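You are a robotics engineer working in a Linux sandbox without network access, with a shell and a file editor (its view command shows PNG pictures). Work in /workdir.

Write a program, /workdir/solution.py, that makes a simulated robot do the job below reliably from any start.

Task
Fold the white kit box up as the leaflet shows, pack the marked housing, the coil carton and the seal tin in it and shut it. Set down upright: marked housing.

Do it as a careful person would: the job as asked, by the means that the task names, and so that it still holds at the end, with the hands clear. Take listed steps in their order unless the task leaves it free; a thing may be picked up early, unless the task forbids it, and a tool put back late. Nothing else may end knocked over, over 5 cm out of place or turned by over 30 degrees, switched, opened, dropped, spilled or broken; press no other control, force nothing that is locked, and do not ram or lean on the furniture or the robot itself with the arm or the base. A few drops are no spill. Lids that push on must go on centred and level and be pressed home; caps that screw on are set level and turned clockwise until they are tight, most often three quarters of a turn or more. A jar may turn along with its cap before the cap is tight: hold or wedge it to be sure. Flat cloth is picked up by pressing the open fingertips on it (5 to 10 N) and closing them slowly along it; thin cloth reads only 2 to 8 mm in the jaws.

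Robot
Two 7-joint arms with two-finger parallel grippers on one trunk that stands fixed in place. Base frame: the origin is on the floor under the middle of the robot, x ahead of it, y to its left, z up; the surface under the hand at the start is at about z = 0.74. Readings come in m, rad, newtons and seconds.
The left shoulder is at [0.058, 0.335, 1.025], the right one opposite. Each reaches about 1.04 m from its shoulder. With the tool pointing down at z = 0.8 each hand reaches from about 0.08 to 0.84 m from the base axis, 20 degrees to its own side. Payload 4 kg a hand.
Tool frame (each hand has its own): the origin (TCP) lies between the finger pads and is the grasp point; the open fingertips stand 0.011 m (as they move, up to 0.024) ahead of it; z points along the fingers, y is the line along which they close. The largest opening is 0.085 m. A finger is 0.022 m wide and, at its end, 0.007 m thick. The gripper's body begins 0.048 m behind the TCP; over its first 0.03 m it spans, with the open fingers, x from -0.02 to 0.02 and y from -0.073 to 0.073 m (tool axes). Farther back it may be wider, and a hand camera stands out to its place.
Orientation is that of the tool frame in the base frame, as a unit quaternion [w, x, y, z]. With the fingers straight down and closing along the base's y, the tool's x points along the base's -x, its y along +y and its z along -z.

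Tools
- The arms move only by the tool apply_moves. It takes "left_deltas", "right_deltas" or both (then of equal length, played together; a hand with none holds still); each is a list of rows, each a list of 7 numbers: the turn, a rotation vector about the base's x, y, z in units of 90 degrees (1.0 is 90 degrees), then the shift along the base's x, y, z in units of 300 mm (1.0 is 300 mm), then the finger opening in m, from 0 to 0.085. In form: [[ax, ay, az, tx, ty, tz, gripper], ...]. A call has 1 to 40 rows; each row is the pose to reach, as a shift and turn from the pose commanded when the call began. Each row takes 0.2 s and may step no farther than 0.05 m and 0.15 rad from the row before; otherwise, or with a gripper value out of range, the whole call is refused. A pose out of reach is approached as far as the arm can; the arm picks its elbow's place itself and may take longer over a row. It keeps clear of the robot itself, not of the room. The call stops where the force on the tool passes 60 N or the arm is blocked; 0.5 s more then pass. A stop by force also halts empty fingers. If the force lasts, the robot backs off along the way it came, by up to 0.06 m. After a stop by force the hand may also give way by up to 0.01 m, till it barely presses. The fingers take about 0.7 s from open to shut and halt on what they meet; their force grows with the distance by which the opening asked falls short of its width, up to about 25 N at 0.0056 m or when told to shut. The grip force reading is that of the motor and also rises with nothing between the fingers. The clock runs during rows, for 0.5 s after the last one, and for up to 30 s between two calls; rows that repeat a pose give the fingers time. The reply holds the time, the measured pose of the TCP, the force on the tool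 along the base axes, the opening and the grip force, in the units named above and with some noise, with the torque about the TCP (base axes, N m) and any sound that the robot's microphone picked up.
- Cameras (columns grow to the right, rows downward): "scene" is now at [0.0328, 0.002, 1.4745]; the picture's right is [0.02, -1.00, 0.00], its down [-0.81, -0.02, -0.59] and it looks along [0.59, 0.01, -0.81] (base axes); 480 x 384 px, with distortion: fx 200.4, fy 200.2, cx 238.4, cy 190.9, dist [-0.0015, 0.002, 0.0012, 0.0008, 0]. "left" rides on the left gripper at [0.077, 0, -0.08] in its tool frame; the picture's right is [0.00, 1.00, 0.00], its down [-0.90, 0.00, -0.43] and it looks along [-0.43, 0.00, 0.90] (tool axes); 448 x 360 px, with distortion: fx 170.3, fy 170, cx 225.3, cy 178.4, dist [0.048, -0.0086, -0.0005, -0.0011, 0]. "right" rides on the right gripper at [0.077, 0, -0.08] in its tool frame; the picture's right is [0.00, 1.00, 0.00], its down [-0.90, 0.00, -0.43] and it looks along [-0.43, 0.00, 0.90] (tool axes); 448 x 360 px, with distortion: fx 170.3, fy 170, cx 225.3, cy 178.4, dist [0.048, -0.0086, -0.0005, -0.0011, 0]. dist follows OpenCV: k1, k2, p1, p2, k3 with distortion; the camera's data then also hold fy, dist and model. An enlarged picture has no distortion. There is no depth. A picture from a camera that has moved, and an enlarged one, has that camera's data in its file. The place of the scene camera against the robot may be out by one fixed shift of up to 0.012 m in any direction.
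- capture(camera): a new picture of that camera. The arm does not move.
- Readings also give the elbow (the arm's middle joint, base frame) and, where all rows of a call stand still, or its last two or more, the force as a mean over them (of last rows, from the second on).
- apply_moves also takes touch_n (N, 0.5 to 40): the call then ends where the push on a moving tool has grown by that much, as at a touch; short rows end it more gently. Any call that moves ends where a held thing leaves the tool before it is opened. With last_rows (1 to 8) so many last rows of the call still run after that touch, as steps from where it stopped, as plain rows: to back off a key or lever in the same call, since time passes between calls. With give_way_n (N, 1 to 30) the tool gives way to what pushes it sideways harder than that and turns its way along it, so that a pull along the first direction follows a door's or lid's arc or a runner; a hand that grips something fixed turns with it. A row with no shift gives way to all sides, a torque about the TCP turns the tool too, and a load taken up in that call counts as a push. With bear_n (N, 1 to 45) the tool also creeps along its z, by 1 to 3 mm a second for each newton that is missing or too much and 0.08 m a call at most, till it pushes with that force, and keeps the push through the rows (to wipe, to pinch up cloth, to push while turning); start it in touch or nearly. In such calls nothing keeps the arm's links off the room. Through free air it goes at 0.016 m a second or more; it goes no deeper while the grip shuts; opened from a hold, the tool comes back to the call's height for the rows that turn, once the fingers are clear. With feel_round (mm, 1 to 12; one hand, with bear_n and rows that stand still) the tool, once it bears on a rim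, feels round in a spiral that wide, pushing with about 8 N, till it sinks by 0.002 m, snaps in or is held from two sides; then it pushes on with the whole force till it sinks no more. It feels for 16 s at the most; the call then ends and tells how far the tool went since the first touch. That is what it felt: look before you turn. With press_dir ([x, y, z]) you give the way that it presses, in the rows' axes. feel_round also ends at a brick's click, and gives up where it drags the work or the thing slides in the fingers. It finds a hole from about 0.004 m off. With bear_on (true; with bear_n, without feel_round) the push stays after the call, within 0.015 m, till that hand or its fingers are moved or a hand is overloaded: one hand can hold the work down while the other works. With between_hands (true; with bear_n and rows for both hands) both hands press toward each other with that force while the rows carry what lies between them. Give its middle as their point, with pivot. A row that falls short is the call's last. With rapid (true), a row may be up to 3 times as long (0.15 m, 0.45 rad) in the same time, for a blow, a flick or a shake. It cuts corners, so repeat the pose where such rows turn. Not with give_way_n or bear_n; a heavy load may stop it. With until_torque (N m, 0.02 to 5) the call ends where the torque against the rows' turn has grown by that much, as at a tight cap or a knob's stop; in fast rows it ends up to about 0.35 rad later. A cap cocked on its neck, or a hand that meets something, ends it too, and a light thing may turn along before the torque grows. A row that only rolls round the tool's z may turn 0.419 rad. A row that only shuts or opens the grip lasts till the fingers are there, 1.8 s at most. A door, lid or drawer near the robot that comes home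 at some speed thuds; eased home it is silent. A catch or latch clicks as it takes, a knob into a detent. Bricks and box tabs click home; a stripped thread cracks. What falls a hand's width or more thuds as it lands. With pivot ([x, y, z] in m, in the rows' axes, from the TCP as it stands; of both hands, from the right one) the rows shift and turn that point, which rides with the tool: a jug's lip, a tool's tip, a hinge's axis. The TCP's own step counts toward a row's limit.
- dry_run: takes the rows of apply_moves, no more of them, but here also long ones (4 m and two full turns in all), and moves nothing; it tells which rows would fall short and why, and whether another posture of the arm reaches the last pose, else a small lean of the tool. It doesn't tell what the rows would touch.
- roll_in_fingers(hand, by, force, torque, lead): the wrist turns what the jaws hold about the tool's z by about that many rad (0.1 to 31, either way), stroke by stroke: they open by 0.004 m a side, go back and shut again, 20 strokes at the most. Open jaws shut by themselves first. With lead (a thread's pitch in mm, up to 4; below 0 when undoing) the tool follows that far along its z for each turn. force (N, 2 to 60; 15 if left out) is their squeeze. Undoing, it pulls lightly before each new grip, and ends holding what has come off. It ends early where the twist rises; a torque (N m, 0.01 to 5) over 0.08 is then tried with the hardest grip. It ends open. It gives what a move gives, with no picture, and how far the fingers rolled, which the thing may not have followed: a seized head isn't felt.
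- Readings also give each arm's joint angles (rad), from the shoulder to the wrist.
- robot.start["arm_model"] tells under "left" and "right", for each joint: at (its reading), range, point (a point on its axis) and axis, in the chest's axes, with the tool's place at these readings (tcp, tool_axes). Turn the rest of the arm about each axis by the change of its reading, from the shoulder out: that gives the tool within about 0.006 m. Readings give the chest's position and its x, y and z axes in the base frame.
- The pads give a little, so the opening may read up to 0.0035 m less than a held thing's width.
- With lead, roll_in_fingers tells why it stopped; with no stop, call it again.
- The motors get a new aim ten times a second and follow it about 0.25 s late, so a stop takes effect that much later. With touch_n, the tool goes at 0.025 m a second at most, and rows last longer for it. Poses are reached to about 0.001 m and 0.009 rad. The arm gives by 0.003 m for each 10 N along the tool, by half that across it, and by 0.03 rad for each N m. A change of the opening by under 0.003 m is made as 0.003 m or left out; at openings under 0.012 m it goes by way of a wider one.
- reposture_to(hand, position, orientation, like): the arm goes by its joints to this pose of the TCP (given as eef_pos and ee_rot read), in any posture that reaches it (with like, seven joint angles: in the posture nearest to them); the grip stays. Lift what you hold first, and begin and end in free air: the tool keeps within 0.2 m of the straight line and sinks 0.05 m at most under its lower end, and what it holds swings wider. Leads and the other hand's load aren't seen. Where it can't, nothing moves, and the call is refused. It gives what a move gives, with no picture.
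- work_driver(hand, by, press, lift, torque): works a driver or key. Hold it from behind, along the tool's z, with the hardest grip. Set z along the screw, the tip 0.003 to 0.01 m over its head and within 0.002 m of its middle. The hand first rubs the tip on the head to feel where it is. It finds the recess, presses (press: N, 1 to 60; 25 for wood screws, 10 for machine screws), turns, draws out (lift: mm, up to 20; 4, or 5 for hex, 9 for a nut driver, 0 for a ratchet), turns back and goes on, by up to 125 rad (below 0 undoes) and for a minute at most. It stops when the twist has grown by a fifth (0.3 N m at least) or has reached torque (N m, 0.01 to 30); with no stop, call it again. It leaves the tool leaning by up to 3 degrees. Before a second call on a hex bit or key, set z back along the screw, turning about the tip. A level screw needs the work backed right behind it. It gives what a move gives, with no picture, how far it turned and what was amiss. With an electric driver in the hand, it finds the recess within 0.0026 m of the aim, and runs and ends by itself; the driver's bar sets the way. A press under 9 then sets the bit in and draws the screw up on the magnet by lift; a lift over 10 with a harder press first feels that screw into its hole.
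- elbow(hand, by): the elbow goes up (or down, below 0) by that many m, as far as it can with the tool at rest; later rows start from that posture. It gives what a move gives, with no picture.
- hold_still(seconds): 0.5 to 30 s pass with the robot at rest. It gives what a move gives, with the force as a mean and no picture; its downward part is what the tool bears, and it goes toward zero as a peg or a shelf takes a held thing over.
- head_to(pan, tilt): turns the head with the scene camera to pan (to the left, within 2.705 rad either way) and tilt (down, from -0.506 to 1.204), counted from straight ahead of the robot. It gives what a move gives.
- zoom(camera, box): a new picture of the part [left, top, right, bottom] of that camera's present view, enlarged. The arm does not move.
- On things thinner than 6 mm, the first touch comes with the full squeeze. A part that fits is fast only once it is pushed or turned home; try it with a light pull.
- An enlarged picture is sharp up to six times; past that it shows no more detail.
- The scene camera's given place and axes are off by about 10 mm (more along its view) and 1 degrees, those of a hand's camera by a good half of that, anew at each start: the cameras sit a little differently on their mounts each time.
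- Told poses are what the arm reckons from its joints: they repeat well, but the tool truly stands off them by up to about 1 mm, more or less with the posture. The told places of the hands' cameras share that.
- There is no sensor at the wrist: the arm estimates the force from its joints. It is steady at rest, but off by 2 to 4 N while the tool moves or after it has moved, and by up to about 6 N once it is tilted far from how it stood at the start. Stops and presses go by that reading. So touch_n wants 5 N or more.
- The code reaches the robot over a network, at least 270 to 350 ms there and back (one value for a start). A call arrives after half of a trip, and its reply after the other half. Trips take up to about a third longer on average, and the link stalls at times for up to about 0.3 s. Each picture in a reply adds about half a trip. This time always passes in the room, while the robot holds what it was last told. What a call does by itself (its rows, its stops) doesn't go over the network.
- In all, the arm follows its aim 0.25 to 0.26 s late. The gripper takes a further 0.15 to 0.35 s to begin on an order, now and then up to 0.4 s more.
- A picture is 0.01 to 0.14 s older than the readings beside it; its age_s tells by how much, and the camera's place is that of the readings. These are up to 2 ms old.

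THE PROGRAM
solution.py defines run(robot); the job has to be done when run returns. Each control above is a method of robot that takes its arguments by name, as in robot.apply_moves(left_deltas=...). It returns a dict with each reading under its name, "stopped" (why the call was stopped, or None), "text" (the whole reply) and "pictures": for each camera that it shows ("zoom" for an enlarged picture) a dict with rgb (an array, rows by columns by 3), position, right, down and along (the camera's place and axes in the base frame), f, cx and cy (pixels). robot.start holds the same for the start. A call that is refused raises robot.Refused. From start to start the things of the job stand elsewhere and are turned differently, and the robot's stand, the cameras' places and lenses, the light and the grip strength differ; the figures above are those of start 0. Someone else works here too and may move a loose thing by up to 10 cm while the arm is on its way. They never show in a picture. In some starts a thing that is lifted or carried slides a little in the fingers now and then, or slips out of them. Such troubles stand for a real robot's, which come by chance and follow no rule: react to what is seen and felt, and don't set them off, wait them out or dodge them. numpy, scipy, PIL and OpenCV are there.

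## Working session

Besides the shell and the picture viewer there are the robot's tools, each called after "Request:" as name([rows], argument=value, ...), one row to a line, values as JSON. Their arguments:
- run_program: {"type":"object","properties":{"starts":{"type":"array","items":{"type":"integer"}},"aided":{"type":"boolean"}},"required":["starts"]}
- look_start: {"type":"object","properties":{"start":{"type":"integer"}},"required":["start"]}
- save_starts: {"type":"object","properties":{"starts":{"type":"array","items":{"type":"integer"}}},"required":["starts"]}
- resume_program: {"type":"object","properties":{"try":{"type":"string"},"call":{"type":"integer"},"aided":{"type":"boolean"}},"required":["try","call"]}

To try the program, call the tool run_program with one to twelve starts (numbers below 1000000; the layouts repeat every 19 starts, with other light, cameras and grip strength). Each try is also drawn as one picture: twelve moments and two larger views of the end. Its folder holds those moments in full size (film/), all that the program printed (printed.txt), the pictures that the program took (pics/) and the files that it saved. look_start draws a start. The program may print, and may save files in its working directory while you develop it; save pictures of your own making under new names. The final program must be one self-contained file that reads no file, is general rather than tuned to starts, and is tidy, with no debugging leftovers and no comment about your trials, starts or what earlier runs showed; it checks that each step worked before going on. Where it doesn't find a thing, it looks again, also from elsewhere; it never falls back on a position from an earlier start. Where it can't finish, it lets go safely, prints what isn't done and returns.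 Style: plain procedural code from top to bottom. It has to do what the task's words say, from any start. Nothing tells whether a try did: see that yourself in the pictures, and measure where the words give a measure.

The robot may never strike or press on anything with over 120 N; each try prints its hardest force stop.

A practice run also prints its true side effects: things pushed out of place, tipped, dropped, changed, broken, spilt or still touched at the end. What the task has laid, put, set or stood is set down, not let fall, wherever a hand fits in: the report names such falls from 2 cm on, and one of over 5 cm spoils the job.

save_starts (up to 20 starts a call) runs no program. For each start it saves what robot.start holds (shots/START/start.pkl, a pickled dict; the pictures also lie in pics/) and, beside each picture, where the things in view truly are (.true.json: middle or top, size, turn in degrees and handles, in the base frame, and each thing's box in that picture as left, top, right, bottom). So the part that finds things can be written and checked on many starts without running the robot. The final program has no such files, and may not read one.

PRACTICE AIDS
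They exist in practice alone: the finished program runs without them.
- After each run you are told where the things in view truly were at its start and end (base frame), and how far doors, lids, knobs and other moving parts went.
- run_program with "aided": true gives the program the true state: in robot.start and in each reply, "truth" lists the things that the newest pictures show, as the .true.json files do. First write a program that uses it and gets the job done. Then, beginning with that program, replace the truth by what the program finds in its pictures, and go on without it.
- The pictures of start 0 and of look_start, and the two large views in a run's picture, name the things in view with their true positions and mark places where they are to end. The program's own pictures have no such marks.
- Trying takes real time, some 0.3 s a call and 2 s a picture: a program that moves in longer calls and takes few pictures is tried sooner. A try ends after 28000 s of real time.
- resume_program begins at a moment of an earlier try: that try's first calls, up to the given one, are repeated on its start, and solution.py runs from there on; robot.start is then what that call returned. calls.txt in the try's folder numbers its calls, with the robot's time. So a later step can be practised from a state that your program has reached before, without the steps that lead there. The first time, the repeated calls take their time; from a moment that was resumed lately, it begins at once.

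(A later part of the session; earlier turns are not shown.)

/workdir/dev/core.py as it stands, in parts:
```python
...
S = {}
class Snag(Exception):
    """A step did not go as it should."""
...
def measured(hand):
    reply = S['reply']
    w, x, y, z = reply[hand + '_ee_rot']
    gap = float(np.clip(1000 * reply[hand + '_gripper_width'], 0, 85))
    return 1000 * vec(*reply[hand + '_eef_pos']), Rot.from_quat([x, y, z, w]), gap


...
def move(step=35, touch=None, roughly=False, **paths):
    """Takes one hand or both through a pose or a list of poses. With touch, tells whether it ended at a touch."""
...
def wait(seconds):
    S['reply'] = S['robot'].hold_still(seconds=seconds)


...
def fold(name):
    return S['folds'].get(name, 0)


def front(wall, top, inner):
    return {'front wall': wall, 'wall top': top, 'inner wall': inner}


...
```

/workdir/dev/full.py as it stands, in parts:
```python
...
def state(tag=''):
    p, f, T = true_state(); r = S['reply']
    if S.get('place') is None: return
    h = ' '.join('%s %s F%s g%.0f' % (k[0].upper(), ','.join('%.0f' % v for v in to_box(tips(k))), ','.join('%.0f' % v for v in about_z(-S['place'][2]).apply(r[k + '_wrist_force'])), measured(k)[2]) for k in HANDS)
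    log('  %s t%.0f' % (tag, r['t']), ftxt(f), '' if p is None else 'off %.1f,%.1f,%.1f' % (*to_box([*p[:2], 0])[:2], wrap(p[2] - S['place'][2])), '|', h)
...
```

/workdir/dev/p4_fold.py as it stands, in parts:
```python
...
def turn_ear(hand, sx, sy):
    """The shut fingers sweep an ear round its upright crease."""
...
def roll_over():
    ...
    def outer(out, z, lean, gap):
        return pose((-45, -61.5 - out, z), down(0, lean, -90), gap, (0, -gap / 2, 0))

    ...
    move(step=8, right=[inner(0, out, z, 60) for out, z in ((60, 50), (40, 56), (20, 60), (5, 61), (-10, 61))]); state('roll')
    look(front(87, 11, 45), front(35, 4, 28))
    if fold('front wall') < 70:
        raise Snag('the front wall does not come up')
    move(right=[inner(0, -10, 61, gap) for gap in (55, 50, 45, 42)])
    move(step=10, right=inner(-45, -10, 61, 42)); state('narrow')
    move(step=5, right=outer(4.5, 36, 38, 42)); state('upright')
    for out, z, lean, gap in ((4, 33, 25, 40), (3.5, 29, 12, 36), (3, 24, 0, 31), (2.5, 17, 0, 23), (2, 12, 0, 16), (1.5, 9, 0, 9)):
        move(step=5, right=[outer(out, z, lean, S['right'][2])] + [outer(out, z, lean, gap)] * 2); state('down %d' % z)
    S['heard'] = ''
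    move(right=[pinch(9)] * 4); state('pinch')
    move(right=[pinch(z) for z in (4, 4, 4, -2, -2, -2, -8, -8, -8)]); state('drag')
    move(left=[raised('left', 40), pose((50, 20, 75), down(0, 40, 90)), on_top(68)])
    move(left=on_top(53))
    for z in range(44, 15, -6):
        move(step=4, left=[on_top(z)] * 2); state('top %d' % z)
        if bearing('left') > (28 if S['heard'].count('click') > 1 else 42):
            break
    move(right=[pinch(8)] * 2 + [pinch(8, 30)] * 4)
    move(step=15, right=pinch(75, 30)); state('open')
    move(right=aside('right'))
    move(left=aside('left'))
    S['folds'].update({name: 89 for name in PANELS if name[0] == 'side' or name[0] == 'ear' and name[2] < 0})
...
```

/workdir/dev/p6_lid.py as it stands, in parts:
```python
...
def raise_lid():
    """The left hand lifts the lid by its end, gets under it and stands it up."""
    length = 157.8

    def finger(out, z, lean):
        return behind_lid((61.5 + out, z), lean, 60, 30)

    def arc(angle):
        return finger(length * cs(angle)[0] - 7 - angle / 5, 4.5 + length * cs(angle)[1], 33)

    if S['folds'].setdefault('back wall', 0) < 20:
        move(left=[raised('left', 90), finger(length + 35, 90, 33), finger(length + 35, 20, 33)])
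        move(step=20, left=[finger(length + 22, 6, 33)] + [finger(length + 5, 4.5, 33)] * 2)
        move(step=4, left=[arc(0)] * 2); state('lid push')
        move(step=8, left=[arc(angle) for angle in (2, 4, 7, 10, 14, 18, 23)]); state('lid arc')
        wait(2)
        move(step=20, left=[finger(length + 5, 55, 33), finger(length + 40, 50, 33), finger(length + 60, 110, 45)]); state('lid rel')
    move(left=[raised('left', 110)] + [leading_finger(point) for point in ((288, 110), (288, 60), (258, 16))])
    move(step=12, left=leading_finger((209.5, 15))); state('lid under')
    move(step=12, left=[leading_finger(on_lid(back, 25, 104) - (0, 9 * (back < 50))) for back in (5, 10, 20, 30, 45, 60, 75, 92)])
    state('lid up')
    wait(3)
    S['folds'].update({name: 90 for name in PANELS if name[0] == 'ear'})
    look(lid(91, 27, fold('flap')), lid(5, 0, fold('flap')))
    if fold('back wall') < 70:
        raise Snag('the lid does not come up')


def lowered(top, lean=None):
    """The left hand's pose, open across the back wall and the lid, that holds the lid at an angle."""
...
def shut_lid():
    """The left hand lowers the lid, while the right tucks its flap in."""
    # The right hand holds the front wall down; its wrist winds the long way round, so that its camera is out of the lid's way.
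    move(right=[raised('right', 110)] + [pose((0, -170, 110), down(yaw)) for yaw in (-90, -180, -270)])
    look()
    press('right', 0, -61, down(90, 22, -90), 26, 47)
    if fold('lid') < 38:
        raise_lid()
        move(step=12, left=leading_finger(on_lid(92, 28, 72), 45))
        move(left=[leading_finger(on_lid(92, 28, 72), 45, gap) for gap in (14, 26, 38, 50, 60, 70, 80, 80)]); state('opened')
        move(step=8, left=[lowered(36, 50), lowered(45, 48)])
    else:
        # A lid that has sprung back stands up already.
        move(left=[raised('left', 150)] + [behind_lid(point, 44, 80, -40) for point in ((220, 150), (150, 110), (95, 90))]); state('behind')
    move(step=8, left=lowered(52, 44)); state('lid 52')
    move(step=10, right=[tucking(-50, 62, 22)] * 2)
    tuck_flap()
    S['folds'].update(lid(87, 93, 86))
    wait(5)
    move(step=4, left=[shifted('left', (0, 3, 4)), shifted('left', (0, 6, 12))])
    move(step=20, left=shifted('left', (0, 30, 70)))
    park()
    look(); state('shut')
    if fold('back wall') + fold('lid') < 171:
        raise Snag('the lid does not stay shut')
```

```bash
cd /workdir && sed -n 159,182p runs/074_start201/log.txt | cut -c1-220; cat runs/075_start201/log.txt | cut -c1-220 | tail -30
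```

```text
  released al tin t763 in tool [10.1 -0.  80.2] box [39.5  3.8 13. ] yaw 13 tilt=0 g54.3 F0 fz-0 tipz 75.0
  look v79 moved 0.1 q0.93 s1.00 err -1.5,-0.6,-0.1
  packed [45.9  7.8]
SHUT THE LID
  look v81 moved 0.2 q0.98 s0.37 err -1.8,-0.7,-0.1
  look v82 moved 0.2 q0.98 s0.47 err -1.6,-0.4,-0.1
  press f0 -0 k 1.5 t784 Ls=90 Rs=90 LFe=90 RFe=90 LBe=88 RBe=78 F=91 T=94 I=85 off -1.6,-0.4,-0.1 | L -158,305,250 F-0,-1,-2 g85 R -0,-59,47 F-8,-5,27 g0
  lid push t793 Ls=90 Rs=90 LFe=90 RFe=90 F=91 T=94 I=85 Lid=2 Fl=56 Lw=96 Rw=96 off -0.9,-0.2,-0.2 | L 0,189,22 F0,3,-1 g61 R 0,-59,47 F-7,-5,27 g0
  lid arc t796 Ls=90 Rs=90 LFe=90 RFe=90 F=91 T=94 I=85 Lid=16 Fl=56 Lw=96 Rw=96 off -0.9,-0.2,-0.2 | L -0,170,83 F1,1,-3 g60 R 1,-59,47 F-7,-6,27 g0
  lid rel t802 Ls=90 Rs=90 LFe=90 RFe=90 LBe=88 RBe=78 F=91 T=94 I=85 B=2 Fl=56 off -0.5,0.2,0.0 | L -1,258,130 F-0,-1,-2 g60 R 1,-58,47 F-6,-4,26 g0
  lid under t807 Ls=90 Rs=90 LFe=90 RFe=90 F=91 T=94 I=85 Lid=6 Fl=57 Lw=96 Rw=96 off -0.3,0.4,-0.0 | L -0,214,11 F0,1,-1 g0 R 1,-58,47 F-6,-4,26 g0
  lid up t813 Ls=90 Rs=90 LFe=90 RFe=90 LBe=88 RBe=80 F=91 T=94 I=85 B=3 Lid=37 off 0.3,0.7,-0.0 | L -1,18,133 F-1,-0,-0 g0 R 2,-59,47 F-5,-4,25 g0
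  look v83 moved 18.9 q0.66 s0.24 err -0.4,-18.1,1.3 B=20(3) Lid=6(37) Fl=61(?)
SNAG shut the lid the lid does not come up
  look v85 moved 3.0 q0.90 s1.00 err -1.4,-0.4,0.1 B=9(3) Lid=31(37) Fl=64(56)
  look v86 moved 2.2 q0.98 s0.39 err -0.9,1.3,0.3 B=4(?) Lid=37(?) Fl=58(56)
  look v87 moved 1.0 q0.97 s0.52 err -1.3,0.4,0.3 B=2(3) Lid=39(37) Fl=57(?)
  press f0 -1 k 1.9 t849 Ls=90 Rs=90 LFe=90 RFe=90 LBe=88 RBe=80 F=91 T=94 I=85 B=3 Lid=37 off -1.3,0.4,0.3 | L -159,305,251 F1,-1,-1 g85 R -0,-60,46 F-7,-5,22 g0
  behind t856 LFe=90 RFe=90 RBe=80 F=91 T=94 I=85 Lid=45 Fl=83 Lw=96 Rw=96 off -0.5,0.7,0.4 | L 0,126,65 F0,4,2 g81 R 0,-60,46 F-6,-4,21 g0
  lid 52 t859 LFe=90 RFe=90 RBe=80 F=91 T=93 I=86 Lid=70 Fl=115 Lw=96 Rw=96 off 6.8,-18.6,1.3 | L 7,69,72 F-3,40,13 g85 R 9,-77,47 F-2,-27,28 g0
  lid low t865 Rs=90 RFe=90 RBe=80 F=89 T=93 I=86 B=2 Lid=44 Fl=86 Lw=96 Rw=96 off -7.5,-107.1,-1.3 | L -0,30,56 F0,1,1 g80 R -0,-99,67 F1,-1,-2 g0
  flap in t870 Ls=90 Rs=90 LBe=88 RBe=80 T=93 I=86 B=2 Lid=44 Fl=87 Lw=96 Rw=96 off -7.6,-107.0,-1.3 | L -1,30,55 F-1,1,1 g80 R 0,-57,49 F-1,-1,-2 g0
  flap down t871 Ls=90 Rs=90 LBe=88 RBe=80 T=93 I=86 B=1 Lid=47 Fl=104 Lw=96 Rw=96 off -7.7,-107.8,-1.2 | L -1,27,46 F-1,-1,0 g80 R 0,-57,49 F-1,-1,-2 g0
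  flap deep t872 Ls=90 Rs=90 LBe=88 RBe=80 T=93 I=86 Lid=49 Fl=111 Lw=96 Rw=96 off -7.7,-108.1,-1.2 | L -1,27,40 F-0,2,2 g80 R -0,-59,49 F-1,-1,-1 g0
  roll t382 Ls=79 Rs=75 LFe=93 RFe=94 LBe=88 RBe=88 F=90 T=25 I=18 B=1 off -1.9,0.3,-0.1 | L 1,44,5 F-4,0,25 g0 R 0,-76,43 F0,-3,1 g60
  look v2 moved 0.5 q0.95 s0.62 err -1.9,-0.2,-0.2 F=90(90) T=7(25) I=43(18)
  narrow t387 Ls=79 Rs=75 LFe=92 RFe=93 LBe=88 RBe=88 F=89 T=27 I=20 B=1 off -1.9,-0.2,-0.2 | L 2,44,5 F-4,-0,25 g0 R -45,-68,49 F2,-2,2 g43
  upright t389 Ls=79 Rs=76 LFe=100 RFe=98 LBe=88 RBe=88 F=92 T=28 I=26 B=1 off -1.9,-0.2,-0.2 | L 2,44,5 F-4,-0,25 g0 R -44,-51,50 F1,-4,2 g45
  down 33 t392 Ls=79 Rs=78 LFe=99 RFe=99 LBe=88 RBe=88 F=92 T=36 I=38 B=1 off -1.9,-0.2,-0.2 | L 2,44,5 F-3,0,25 g0 R -44,-47,47 F-3,-6,11 g38
   STOP stopped in row 1 (right hand): the held thing left the tool; the comma
  down 29 t396 Ls=79 Rs=79 LFe=98 RFe=98 LBe=88 RBe=88 F=92 T=40 I=30 off -1.8,1.2,-0.2 | L 2,44,5 F-2,5,26 g0 R -43,-46,37 F-2,-4,6 g40
  down 24 t398 Ls=79 Rs=79 LFe=103 RFe=103 LBe=88 RBe=88 F=92 T=42 I=31 off -1.8,1.2,-0.2 | L 2,44,5 F-2,4,26 g0 R -43,-48,28 F0,-3,8 g40
  down 17 t400 Ls=79 Rs=79 LFe=98 RFe=98 LBe=88 RBe=88 F=89 T=44 I=40 off -1.8,1.0,-0.2 | L 2,44,5 F-2,5,26 g0 R -43,-49,24 F1,-2,8 g41
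  down 12 t403 Ls=80 Rs=80 LFe=93 RFe=93 LBe=88 RBe=88 F=85 T=46 I=48 off -1.8,0.8,-0.2 | L 2,44,5 F-2,4,26 g0 R -43,-52,19 F0,-1,10 g42
  down 9 t405 Ls=81 Rs=81 LFe=88 RFe=88 LBe=88 RBe=88 F=81 T=46 I=55 off -1.8,0.8,-0.2 | L 2,44,5 F-2,4,26 g0 R -43,-55,15 F1,0,8 g43
  pinch t412 Ls=81 Rs=81 LFe=88 RFe=88 LBe=88 RBe=88 F=81 T=46 I=56 off -1.8,0.6,-0.4 | L 2,44,5 F-2,3,26 g0 R -43,-55,15 F1,-1,8 g43
ERR Traceback (most recent call last):
  File "solution.py", line 1574, in run
    roll_over()
    ~~~~~~~~~^^
  File "solution.py", line 968, in roll_over
    move(right=[pinch(9)] * 4); state('pinch')
                                ~~~~~^^^^^^^^^
  File "solution.py", line 1573, in state
    if tag == 'pinch': raise Snag('stop')
                       ^^^^^^^^^^^^^^^^^^
<run_path>.Snag: stop

end t412 cpu 1
```

```bash
cd /workdir && mkdir -p dev/bak_073 && cp dev/p*.py dev/bak_073/ && python3 - <<'E'
import re
p='dev/p4_fold.py'; s=open(p).read()
s=s.replace("""state('down %d' % z)
    S['heard'] = ''
""","""state('down %d' % z)
    if measured('right')[2] > 30:
        move(step=10, right=[outer(4, 9, 0, 56)] * 4 + [outer(6, 75, 0, 56)]); state('freed')
        S['folds'].update(front(52, 30, 40))
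        raise Snag('the front jams between the fingers')
    S['heard'] = ''
""")
open(p,'w').write(s)
p='dev/p6_lid.py'; s=open(p).read()
s=s.replace("""    if S['folds'].setdefault('back wall', 0) < 20:
""","""    if S['folds'].setdefault('back wall', 0) + fold('lid') < 20:
""")
s=s.replace("""    if fold('back wall') < 70:
        raise Snag('the lid does not come up')
""","""    if fold('back wall') < 70:
        # A back ear that stands out blocks the wall, so both are to be turned in again.
        S['folds'].update({('ear', sx, 1): 70 for sx in (-1, 1)})
        raise Snag('the lid does not come up')
""")
s=s.replace("""    if fold('lid') < 38:
        raise_lid()
""","""    if fold('lid') < 38 or fold('back wall') < 25:
        for sx in (1, -1):
            turn_ear('left', sx, 1)
        raise_lid()
""")
open(p,'w').write(s)
E
diff dev/bak_073/p4_fold.py dev/p4_fold.py; diff dev/bak_073/p6_lid.py dev/p6_lid.py; python3 dev/mk.py JOB 74:201 'roll the front wall over' 'raise the wings'
```

```text
185a186,189
>     if measured('right')[2] > 30:
>         move(step=10, right=[outer(4, 9, 0, 56)] * 4 + [outer(6, 75, 0, 56)]); state('freed')
>         S['folds'].update(front(52, 30, 40))
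>         raise Snag('the front jams between the fingers')
29c29
<     if S['folds'].setdefault('back wall', 0) < 20:
---
>     if S['folds'].setdefault('back wall', 0) + fold('lid') < 20:
43a44,45
>         # A back ear that stands out blocks the wall, so both are to be turned in again.
>         S['folds'].update({('ear', sx, 1): 70 for sx in (-1, 1)})
81c83,85
<     if fold('lid') < 38:
---
>     if fold('lid') < 38 or fold('back wall') < 25:
>         for sx in (1, -1):
>             turn_ear('left', sx, 1)
/workdir/runs/074_start201 376.7 call ['140']
```

Request:
resume_program(try="074_start201", call=140, aided=true)

```text
start 201: the program ran to its end; ended at 482 s after 54 calls; force stops 0; side effects: none; picture: runs/076_start201/film.png
truly, at the start (base frame, m): white kit box middle [0.595, 0.2, 0.741], turned 174.0 degrees; marked housing middle [0.618, -0.145, 0.756], turned 75.0 degrees; white kit box inside top [0.595, 0.198, 0.743], turned 174.0 degrees; coil carton middle [0.535, -0.207, 0.755], turned 162.0 degrees; seal tin middle [0.758, -0.102, 0.75], turned 20.0 degrees; white kit box right side middle [0.493, 0.21, 0.741], turned to 0.0 degrees (shut 90.0, open 0.0); white kit box right front ear middle [0.502, 0.295, 0.741], turned to -0.0 degrees (shut 90.0, open 0.0); white kit box right back ear middle [0.484, 0.128, 0.741], turned to 0.0 degrees (shut 90.0, open 0.0); white kit box front wall middle [0.604, 0.282, 0.741], turned to -0.0 degrees (shut 90.0, open 0.0); white kit box wall top middle [0.607, 0.307, 0.741], turned to -0.0 degrees (shut 90.0, open 0.0); white kit box inner wall middle [0.609, 0.332, 0.741], turned to 0.0 degrees (shut 90.0, open 0.0); white kit box back wall middle [0.587, 0.117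, 0.741], turned to -0.0 degrees (shut 90.0, open 0.0); white kit box right lid wing middle [0.486, 0.046, 0.741], turned to 0.0 degrees (shut 90.0, open 0.0); white kit box left side middle [0.698, 0.189, 0.741], turned to 0.0 degrees (shut 90.0, open 0.0); white kit box left front ear middle [0.707, 0.274, 0.741], turned to -0.0 degrees (shut 90.0, open 0.0); white kit box lid middle [0.579, 0.039, 0.741], turned to -0.0 degrees (shut 90.0, open 0.0)
truly, at the end (base frame, m): white kit box middle [0.495, 0.153, 0.742], turned 3.0 degrees; marked housing middle [0.618, -0.145, 0.756], turned 75.0 degrees; white kit box inside top [0.495, 0.155, 0.743], turned 3.0 degrees; coil carton middle [0.535, -0.207, 0.755], turned 162.0 degrees; seal tin middle [0.758, -0.102, 0.75], turned 20.0 degrees; white kit box lid flap middle [0.482, 0.387, 0.742], turned to -0.0 degrees (shut 90.0, open 0.0); white kit box wall top middle [0.498, 0.095, 0.784], turned to 95.2 degrees (shut 90.0, open 0.0); white kit box lid middle [0.486, 0.314, 0.742], turned to 0.1 degrees (shut 90.0, open 0.0); white kit box front wall middle [0.499, 0.091, 0.763], turned to 89.4 degrees (shut 90.0, open 0.0); white kit box inner wall middle [0.498, 0.098, 0.763], turned to 85.3 degrees (shut 90.0, open 0.0); white kit box right front ear middle [0.553, 0.098, 0.763], turned to 89.5 degrees (shut 90.0, open 0.0); white kit box left front ear middle [0.444, 0.092, 0.763], turned to 89.5 degrees (shut 90.0, open 0.0); white kit box right lid wing middle [0.579, 0.322, 0.742], turned to 0.1 degrees (shut 90.0, open 0.0); white kit box left lid wing middle [0.393, 0.312, 0.742], turned to 0.0 degrees (shut 90.0, open 0.0); white kit box back wall middle [0.491, 0.236, 0.741], turned to 0.0 degrees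 (shut 90.0, open 0.0); white kit box right side middle [0.577, 0.158, 0.763], turned to 89.9 degrees (shut 90.0, open 0.0)
truly, parts that move: white kit box right side turns from 90 (shut) to 0 (open) degrees: 0 at the start, 0 to 89.9 on the way, 89.9 at the end; white kit box right front ear turns from 90 (shut) to 0 (open) degrees: -0 at the start, -0 to 105.9 on the way, 89.5 at the end; white kit box right back ear turns from 90 (shut) to 0 (open) degrees: 0 at the start, 0 to 87.6 on the way, 87.4 at the end; white kit box front wall turns from 90 (shut) to 0 (open) degrees: -0 at the start, -0 to 93 on the way, 89.4 at the end; white kit box wall top turns from 90 (shut) to 0 (open) degrees: -0 at the start, -0 to 95.9 on the way, 95.2 at the end; white kit box inner wall turns from 90 (shut) to 0 (open) degrees: 0 at the start, 0 to 122 on the way, 85.3 at the end; white kit box back wall turns from 90 (shut) to 0 (open) degrees: -0 at the start, -0.5 to 1.1 on the way, 0 at the end; white kit box right lid wing turns from 90 (shut) to 0 (open) degrees: 0 at the start, 0 to 0.1 on the way, 0.1 at the end
Could not roll the front wall over: the front jams between the fingers.
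```

```bash
cd /workdir && cut -c1-200 runs/076_start201/log.txt
```

```text
ROLL THE FRONT WALL OVER
  roll t382 Ls=79 Rs=75 LFe=93 RFe=94 LBe=88 RBe=88 F=90 T=25 I=18 B=1 off -1.9,0.3,-0.1 | L 1,44,5 F-4,0,25 g0 R 0,-76,43 F0,-3,1 g60
  look v1 moved 0.5 q0.94 s0.62 err -1.9,-0.2,-0.2 F=90(90) T=14(25) I=35(18)
  narrow t386 Ls=79 Rs=76 LFe=92 RFe=93 LBe=88 RBe=88 F=89 T=27 I=20 B=1 off -1.9,-0.2,-0.2 | L 2,44,5 F-4,-0,25 g0 R -45,-69,49 F-1,-2,2 g42
  upright t388 Ls=79 Rs=76 LFe=100 RFe=98 LBe=88 RBe=88 F=92 T=28 I=26 B=1 off -1.9,-0.2,-0.2 | L 2,44,5 F-4,-0,25 g0 R -45,-50,51 F-1,-3,3 g45
  down 33 t390 Ls=79 Rs=78 LFe=96 RFe=98 LBe=88 RBe=88 F=91 T=33 I=35 B=1 off -1.9,-0.2,-0.2 | L 2,44,5 F-3,-0,25 g0 R -44,-46,47 F0,-3,5 g42
   STOP stopped in row 2 (right hand): the held thing left the tool; the comma
  down 29 t393 Ls=79 Rs=79 LFe=98 RFe=96 LBe=88 RBe=88 F=90 T=42 I=35 off -1.6,1.8,-0.2 | L 2,45,5 F-2,5,27 g0 R -44,-45,37 F0,-1,9 g42
   STOP stopped in row 2 (right hand): the held thing left the tool; the comma
  down 24 t397 Ls=79 Rs=79 LFe=97 RFe=97 LBe=88 RBe=88 F=89 T=43 I=34 off -1.5,2.4,-0.3 | L 2,45,5 F-3,5,26 g0 R -43,-48,28 F1,-1,7 g40
  down 17 t399 Ls=80 Rs=80 LFe=93 RFe=93 LBe=88 RBe=88 F=86 T=45 I=40 off -1.3,2.4,-0.2 | L 2,45,5 F-3,5,26 g0 R -43,-49,23 F0,0,11 g42
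  down 12 t400 Ls=80 Rs=80 LFe=88 RFe=88 LBe=88 RBe=88 F=82 T=48 I=48 off -1.1,2.4,-0.3 | L 2,45,5 F-3,4,26 g0 R -44,-52,18 F1,-1,7 g43
  down 9 t402 Ls=81 Rs=81 LFe=87 RFe=87 LBe=88 RBe=88 F=80 T=49 I=51 off -1.1,2.4,-0.3 | L 2,45,5 F-3,4,26 g0 R -43,-54,16 F1,3,6 g44
  freed t406 Ls=81 Rs=81 LFe=87 RFe=90 LBe=88 RBe=88 F=61 T=28 I=27 B=1 off -1.1,2.2,-0.2 | L 2,44,5 F-2,4,26 g0 R -45,-40,72 F0,-2,-0 g56
SNAG roll the front wall over the front jams between the fingers
  look v3 moved 1.0 q0.91 s1.00 err -1.7,0.7,-0.1
  look v7 moved 0.5 q0.90 s0.73 err -1.9,0.3,-0.1
  press f0 -1 k 2.6 t424 Ls=81 Rs=81 LFe=87 RFe=90 LBe=88 RBe=88 F=53 T=25 I=25 off -1.9,0.3,-0.1 | L -0,41,5 F-5,3,26 g0 R -125,-527,248 F-1,1,-1 g85
  roll t433 Ls=81 Rs=81 LFe=91 RFe=91 LBe=88 RBe=88 F=89 T=28 I=25 off -1.5,0.1,-0.1 | L 0,41,5 F-4,2,26 g0 R -1,-76,40 F0,-3,-0 g60
  look v8 moved 0.2 q0.95 s0.61 err -1.6,0.1,-0.1 F=90(89) T=13(28) I=45(25)
  narrow t437 Ls=81 Rs=81 LFe=88 RFe=90 LBe=88 RBe=88 F=82 T=35 I=32 off -1.6,0.1,-0.1 | L 0,41,5 F-3,2,25 g0 R -45,-68,47 F1,-0,3 g43
  upright t439 Ls=81 Rs=81 LFe=95 RFe=95 LBe=88 RBe=88 F=91 T=37 I=33 off -1.6,0.1,-0.1 | L 0,41,5 F-4,2,25 g0 R -45,-51,47 F-2,-2,0 g42
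  down 33 t441 Ls=81 Rs=81 LFe=97 RFe=97 LBe=88 RBe=87 F=91 T=46 I=45 off -1.4,0.0,-0.1 | L 0,41,5 F-3,1,25 g0 R -45,-46,41 F-2,-0,4 g40
  down 29 t443 Ls=82 Rs=82 LFe=95 RFe=95 LBe=88 RBe=87 F=91 T=38 I=74 off -1.4,0.0,-0.1 | L 0,41,5 F-3,2,25 g0 R -45,-46,36 F-2,-1,7 g37
   STOP stopped in row 4 (right hand): the held thing left the tool; the comma
  down 24 t448 Ls=84 Rs=84 LFe=89 RFe=89 LBe=88 RBe=87 F=88 T=39 I=99 off -1.5,-0.8,-0.2 | L 1,41,5 F-5,4,28 g0 R -44,-49,25 F0,-1,1 g31
  down 17 t451 Ls=86 Rs=86 LFe=89 RFe=89 LBe=88 RBe=87 F=89 T=43 I=110 off -1.5,-0.8,-0.2 | L 1,41,5 F-4,4,28 g0 R -44,-52,19 F-0,2,0 g24
   STOP stopped in row 2 (right hand): the held thing left the tool; the comma
  down 12 t454 Ls=87 Rs=87 LFe=90 RFe=90 LBe=88 RBe=87 F=90 T=48 I=118 off -1.3,-1.8,-0.2 | L 1,41,5 F-4,0,25 g0 R -45,-56,13 F-1,-0,3 g17
  down 9 t456 Ls=87 Rs=87 LFe=90 RFe=90 LBe=88 RBe=87 F=91 T=54 I=122 off -1.3,-1.8,-0.2 | L 1,41,5 F-4,0,25 g0 R -45,-59,9 F-1,-1,-1 g11
  pinch t458 Ls=88 Rs=88 LFe=90 RFe=90 LBe=88 RBe=87 F=91 T=59 I=120 off -1.3,-1.8,-0.2 | L 1,41,5 F-4,0,25 g0 R -45,-60,9 F-1,-4,-1 g9
  drag t461 Ls=88 Rs=88 LFe=90 RFe=90 LBe=88 RBe=87 F=91 T=61 I=119 off -1.3,-1.6,-0.2 | L 1,41,5 F-3,0,25 g0 R -44,-59,4 F-6,-11,21 g10
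  top 44 t466 Ls=88 Rs=88 LFe=90 RFe=90 LBe=88 RBe=87 F=90 T=62 I=118 off -0.8,0.0,-0.0 | L 53,-58,51 F-3,1,16 g0 R -43,-58,4 F-4,-8,17 g9
  top 38 t468 Ls=88 Rs=88 LFe=90 RFe=90 LBe=88 RBe=87 F=90 T=64 I=116 off -0.8,0.0,-0.0 | L 54,-58,51 F-4,3,26 g0 R -43,-58,4 F-3,-8,17 g9
  top 32 t469 Ls=88 Rs=88 LFe=90 RFe=90 LBe=88 RBe=87 F=90 T=75 I=105 off -0.4,-0.0,-0.1 | L 54,-57,49 F-6,5,35 g0 R -43,-58,4 F-3,-8,17 g9
   KEY heard click, click
  top 26 t471 Ls=89 Rs=89 LFe=90 RFe=90 LBe=88 RBe=87 F=90 T=91 I=90 off -0.2,0.2,-0.2 | L 54,-57,48 F-8,7,43 g0 R -43,-58,4 F-3,-8,17 g9
  open t475 Ls=90 Rs=90 LFe=90 RFe=90 LBe=88 RBe=87 F=90 T=96 I=85 off -0.0,-0.2,-0.0 | L 54,-58,47 F-9,5,41 g0 R -45,-58,75 F-1,-1,1 g30
  look v9 moved 1.7 q0.91 s1.00 err -1.4,0.8,-0.2 F=91(89) T=96(95) I=97(85)
ERR Traceback (most recent call last):
  File "solution.py", line 1576, in run
    _run(Spy(robot))
    ~~~~^^^^^^^^^^^^
  File "solution.py", line 1423, in run
    if skip(what): continue
       ~~~~^^^^^^
  File "solution.py", line 1526, in skip
    if what == D.get('until'): raise Exception('until')
                               ^^^^^^^^^^^^^^^^^^^^^^^^
Exception: until

end t481 cpu 2
```

```bash
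cd /workdir && python3 - <<'E'
p='dev/p4_fold.py'; s=open(p).read()
s=s.replace("""    if measured('right')[2] > 30:
        move(step=10""","""    if measured('right')[2] > 30:
        # The last panel has slipped in between the fingers. Held bent for a while, it will lie lower the next time.
        wait(5)
        move(step=10""")
open(p,'w').write(s)
E
python3 dev/mk.py JOB 74:201 'shut the lid'
```

```text
/workdir/runs/074_start201 767.5 call ['332']
```

Request:
resume_program(try="074_start201", call=332, aided=true)

```text
start 201: the program ran to its end; ended at 998 s after 141 calls; force stops 0; side effects: kit housing was dropped, not set down; picture: runs/077_start201/film.png
truly, at the start (base frame, m): white kit box middle [0.595, 0.2, 0.741], turned 174.0 degrees; marked housing middle [0.618, -0.145, 0.756], turned 75.0 degrees; white kit box inside top [0.595, 0.198, 0.743], turned 174.0 degrees; coil carton middle [0.535, -0.207, 0.755], turned 162.0 degrees; seal tin middle [0.758, -0.102, 0.75], turned 20.0 degrees; white kit box right side middle [0.493, 0.21, 0.741], turned to 0.0 degrees (shut 90.0, open 0.0); white kit box right front ear middle [0.502, 0.295, 0.741], turned to -0.0 degrees (shut 90.0, open 0.0); white kit box right back ear middle [0.484, 0.128, 0.741], turned to 0.0 degrees (shut 90.0, open 0.0); white kit box front wall middle [0.604, 0.282, 0.741], turned to -0.0 degrees (shut 90.0, open 0.0); white kit box wall top middle [0.607, 0.307, 0.741], turned to -0.0 degrees (shut 90.0, open 0.0); white kit box inner wall middle [0.609, 0.332, 0.741], turned to 0.0 degrees (shut 90.0, open 0.0); white kit box back wall middle [0.587, 0.117, 0.741], turned to -0.0 degrees (shut 90.0, open 0.0); white kit box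 right lid wing middle [0.486, 0.046, 0.741], turned to 0.0 degrees (shut 90.0, open 0.0); white kit box left side middle [0.698, 0.189, 0.741], turned to 0.0 degrees (shut 90.0, open 0.0); white kit box left front ear middle [0.707, 0.274, 0.741], turned to -0.0 degrees (shut 90.0, open 0.0); white kit box lid middle [0.579, 0.039, 0.741], turned to -0.0 degrees (shut 90.0, open 0.0)
truly, at the end (base frame, m): white kit box middle [0.357, 0.194, 0.741], turned -90.0 degrees; marked housing middle [0.436, 0.265, 0.773], turned 26.0 degrees; white kit box inside top [0.359, 0.194, 0.743], turned -90.0 degrees; coil carton middle [0.535, -0.207, 0.755], turned 162.0 degrees; seal tin middle [0.758, -0.102, 0.75], turned 20.0 degrees; white kit box left lid wing middle [0.495, 0.274, 0.793], turned to 81.8 degrees (shut 90.0, open 0.0); white kit box left side middle [0.356, 0.276, 0.763], turned to 89.5 degrees (shut 90.0, open 0.0); red plug middle [0.441, -0.405, 0.747], turned -90.0 degrees; white kit box left back ear middle [0.423, 0.253, 0.763], turned to 70.8 degrees (shut 90.0, open 0.0); white kit box left front ear middle [0.298, 0.249, 0.763], turned to 89.5 degrees (shut 90.0, open 0.0); red plug middle [0.441, -0.465, 0.747], turned -90.0 degrees; white kit box lid flap middle [0.545, 0.195, 0.834], turned to 49.0 degrees (shut 90.0, open 0.0); white kit box wall top middle [0.298, 0.194, 0.784], turned to 93.7 degrees (shut 90.0, open 0.0); white kit box lid middle [0.503, 0.195, 0.779], turned to 42.1 degrees (shut 90.0, open 0.0); white kit box inner wall middle [0.302, 0.194, 0.763], turned to 85.3 degrees (shut 90.0, open 0.0); white kit box front wall middle [0.295, 0.194, 0.763], turned to 89.3 degrees (shut 90.0, open 0.0)
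truly, parts that move: white kit box right side turns from 90 (shut) to 0 (open) degrees: 0 at the start, 0 to 91.3 on the way, 89.7 at the end; white kit box right front ear turns from 90 (shut) to 0 (open) degrees: -0 at the start, -0 to 106.8 on the way, 89.5 at the end; white kit box right back ear turns from 90 (shut) to 0 (open) degrees: 0 at the start, 0 to 87.6 on the way, 77.9 at the end; white kit box front wall turns from 90 (shut) to 0 (open) degrees: -0 at the start, -0 to 93.2 on the way, 89.3 at the end; white kit box wall top turns from 90 (shut) to 0 (open) degrees: -0 at the start, -0 to 95.9 on the way, 93.7 at the end; white kit box inner wall turns from 90 (shut) to 0 (open) degrees: 0 at the start, 0 to 109 on the way, 85.3 at the end; white kit box back wall turns from 90 (shut) to 0 (open) degrees: -0 at the start, -1.1 to 11.8 on the way, -0 at the end; white kit box right lid wing turns from 90 (shut) to 0 (open) degrees: 0 at the start, 0 to 162.5 on the way, 95.5 at the end
Could not shut the lid: the box does not look as it should.
Could not shut the lid: the box is not to be seen.
Could not shut the lid: the box is not to be seen.
Could not shut the lid: the box is not to be seen.
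Could not shut the lid: the box is not to be seen.
Could not shut the lid: the box is not to be seen.
Could not shut the lid: the box is not to be seen.
Could not shut the lid: the box is not to be seen.
Not done: shut the lid.
```

View /workdir/runs/077_start201/film.png

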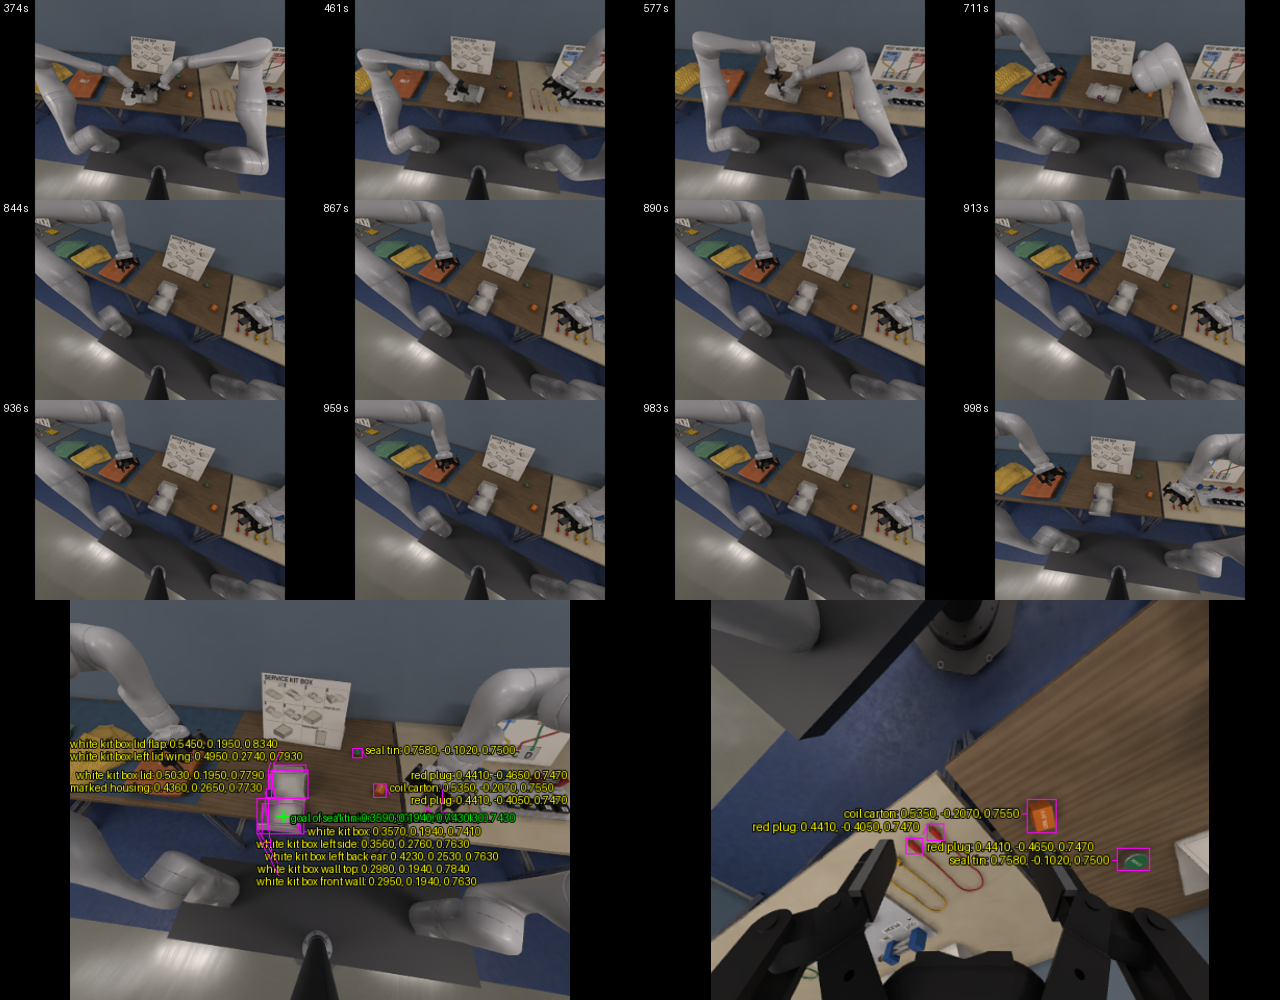

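```bash
cd /workdir && cut -c1-200 runs/077_start201/log.txt | head -50
```

```text
SHUT THE LID
  look v1 moved 4.4 q0.99 s0.11 err -2.0,-0.9,-0.1
  look v2 moved 1.0 q0.99 s0.22 err -0.9,-1.0,0.3
  press f0 1 k 3.5 t790 Ls=92 Rs=90 LFe=90 LBe=84 RBe=78 F=89 T=94 I=85 Lw=96 off -0.9,-1.0,0.3 | L -151,314,252 F0,-1,-2 g85 R -63,48,39 F-0,-2,14 g0
  lid push t798 Ls=92 LFe=90 LBe=81 F=89 T=94 I=85 Lid=2 Fl=58 Lw=96 Rw=96 off -2.3,-2.4,-0.8 | L 0,191,23 F-0,3,-2 g61 R -63,48,38 F-1,-2,14 g0
  lid arc t802 Ls=91 LFe=90 LBe=81 F=89 T=94 I=85 B=12 Lid=20 Fl=56 Lw=93 Rw=96 off -2.5,-3.2,-1.5 | L -0,171,85 F0,1,-3 g60 R -64,48,39 F-1,-2,14 g0
  lid rel t807 Ls=92 LFe=90 LBe=80 RBe=78 F=89 T=94 I=85 Lid=4 Fl=56 Lw=93 off -2.5,-2.9,-1.5 | L -1,260,133 F1,0,-1 g60 R -63,49,38 F0,-1,13 g0
  lid under t811 Ls=92 LFe=90 LBe=73 F=89 T=94 I=85 Lid=9 Fl=57 Lw=93 Rw=96 off -5.7,-8.0,-3.6 | L 0,215,11 F-1,0,-3 g0 R -65,46,27 F0,-1,-2 g0
  lid up t817 Ls=90 LFe=90 LBe=84 RBe=78 F=89 T=94 I=85 B=10 Lid=82 Fl=43 Lw=82 off -81.6,-18.8,-64.4 | L 4,25,135 F4,8,1 g0 R -67,43,27 F-7,-10,-2 g0
  look v3 moved 0.0 q0.00 s0.00 err -81.7,-18.3,-64.5 B=0(10) Lid=0(82) Fl=61(42)
SNAG shut the lid the box does not look as it should
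SNAG shut the lid the box is not to be seen
SNAG shut the lid the box is not to be seen
SNAG shut the lid the box is not to be seen
SNAG shut the lid the box is not to be seen
SNAG shut the lid the box is not to be seen
SNAG shut the lid the box is not to be seen
SNAG shut the lid the box is not to be seen
end t998 cpu 50
```

```bash
cd /workdir && python3 dev/mk.py "press('right', 0, -61, down(0, 22, -90), 26, 47)
move(left=[raised('left', 75)] + [pose(p, down(0, 12, 90)) for p in ((55, 43, 80), (55, 43, 22))])
move(step=10, left=[pose(p, down(0, 12, 90)) for p in ((55, 70, 22), (64, 92, 22))]); state('out')
wait(1)
move(left=pose((64, 92, 80), down(0, 12, 90))); park(); table_view(); state('knocked')
job_from('shut the lid')" 67:105 'shut the lid'
```

```text
/workdir/runs/067_start105 531.4 call ['238']
```

Request:
resume_program(try="067_start105", call=238, aided=true)

```text
start 105: the program ran to its end; ended at 1205 s after 249 calls; force stops 0; side effects: none; picture: runs/078_start105/film.png
truly, at the start (base frame, m): white kit box middle [0.396, 0.129, 0.741], turned -2.0 degrees; marked housing middle [0.517, -0.022, 0.756], turned -158.0 degrees; white kit box inside top [0.396, 0.131, 0.743], turned -2.0 degrees; coil carton middle [0.625, -0.094, 0.755], turned -75.0 degrees; seal tin middle [0.287, -0.056, 0.75], turned -16.0 degrees; white kit box right front ear middle [0.496, 0.04, 0.741], turned to -0.0 degrees (shut 90.0, open 0.0); white kit box inner wall middle [0.391, -0.004, 0.741], turned to 0.0 degrees (shut 90.0, open 0.0); white kit box right lid wing middle [0.495, 0.289, 0.741], turned to 0.0 degrees (shut 90.0, open 0.0); white kit box right back ear middle [0.502, 0.208, 0.741], turned to 0.0 degrees (shut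 90.0, open 0.0); white kit box wall top middle [0.392, 0.021, 0.741], turned to -0.0 degrees (shut 90.0, open 0.0); white kit box lid middle [0.402, 0.29, 0.741], turned to -0.0 degrees (shut 90.0, open 0.0); white kit box back wall middle [0.399, 0.212, 0.741], turned to -0.0 degrees (shut 90.0, open 0.0); white kit box front wall middle [0.393, 0.046, 0.741], turned to -0.0 degrees (shut 90.0, open 0.0); white kit box lid flap middle [0.404, 0.364, 0.741], turned to 0.0 degrees (shut 90.0, open 0.0); white kit box right side middle [0.499, 0.125, 0.741], turned to 0.0 degrees (shut 90.0, open 0.0); red air hose middle [0.41, -0.335, 0.743]
truly, at the end (base frame, m): white kit box middle [0.475, 0.211, 0.741], turned -10.0 degrees; marked housing middle [0.472, 0.218, 0.759], turned 80.0 degrees; white kit box inside top [0.476, 0.213, 0.743], turned -10.0 degrees; coil carton middle [0.422, 0.208, 0.758], turned -88.0 degrees; seal tin middle [0.518, 0.197, 0.753], turned -81.0 degrees; white kit box lid flap middle [0.508, 0.39, 0.837], turned to 60.3 degrees (shut 90.0, open 0.0); white kit box left lid wing middle [0.419, 0.361, 0.793], turned to 67.6 degrees (shut 90.0, open 0.0); white kit box lid middle [0.502, 0.354, 0.781], turned to 44.3 degrees (shut 90.0, open 0.0); red air hose middle [0.41, -0.335, 0.743]; red plug middle [0.291, -0.365, 0.747], turned -90.0 degrees; yellow plug middle [0.291, -0.425, 0.747], turned -90.0 degrees; red plug middle [0.291, -0.305, 0.747], turned -90.0 degrees; white kit box right lid wing middle [0.575, 0.331, 0.794], turned to 92.5 degrees (shut 90.0, open 0.0); white kit box left back ear middle [0.428, 0.274, 0.763], turned to 103.5 degrees (shut 90.0, open 0.0); white kit box back wall middle [0.491, 0.293, 0.741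], turned to -0.0 degrees (shut 90.0, open 0.0); white kit box left side middle [0.395, 0.226, 0.763], turned to 89.1 degrees (shut 90.0, open 0.0)
truly, parts that move: white kit box right front ear turns from 90 (shut) to 0 (open) degrees: -0 at the start, -3.2 to 156.5 on the way, 89.5 at the end; white kit box inner wall turns from 90 (shut) to 0 (open) degrees: 0 at the start, 0 to 121.6 on the way, 90.3 at the end; white kit box right lid wing turns from 90 (shut) to 0 (open) degrees: 0 at the start, 0 to 157 on the way, 92.5 at the end; white kit box right back ear turns from 90 (shut) to 0 (open) degrees: 0 at the start, -3.2 to 164.7 on the way, 98.6 at the end; white kit box wall top turns from 90 (shut) to 0 (open) degrees: -0 at the start, -0 to 92.3 on the way, 88.7 at the end; white kit box lid turns from 90 (shut) to 0 (open) degrees: -0 at the start, -0.1 to 44.5 on the way, 44.3 at the end; white kit box back wall turns from 90 (shut) to 0 (open) degrees: -0 at the start, -0.3 to 0.8 on the way, -0 at the end; white kit box front wall turns from 90 (shut) to 0 (open) degrees: -0 at the start, -0 to 92.2 on the way, 89.3 at the end
Could not shut the lid: the lid does not come up.
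Could not shut the lid: the lid does not come up.
Could not shut the lid: the lid does not come up.
Could not shut the lid: the lid does not come up.
Could not shut the lid: the lid does not come up.
Could not shut the lid: the lid does not come up.
Could not shut the lid: the lid does not come up.
Could not shut the lid: the lid does not come up.
Not done: shut the lid.
```

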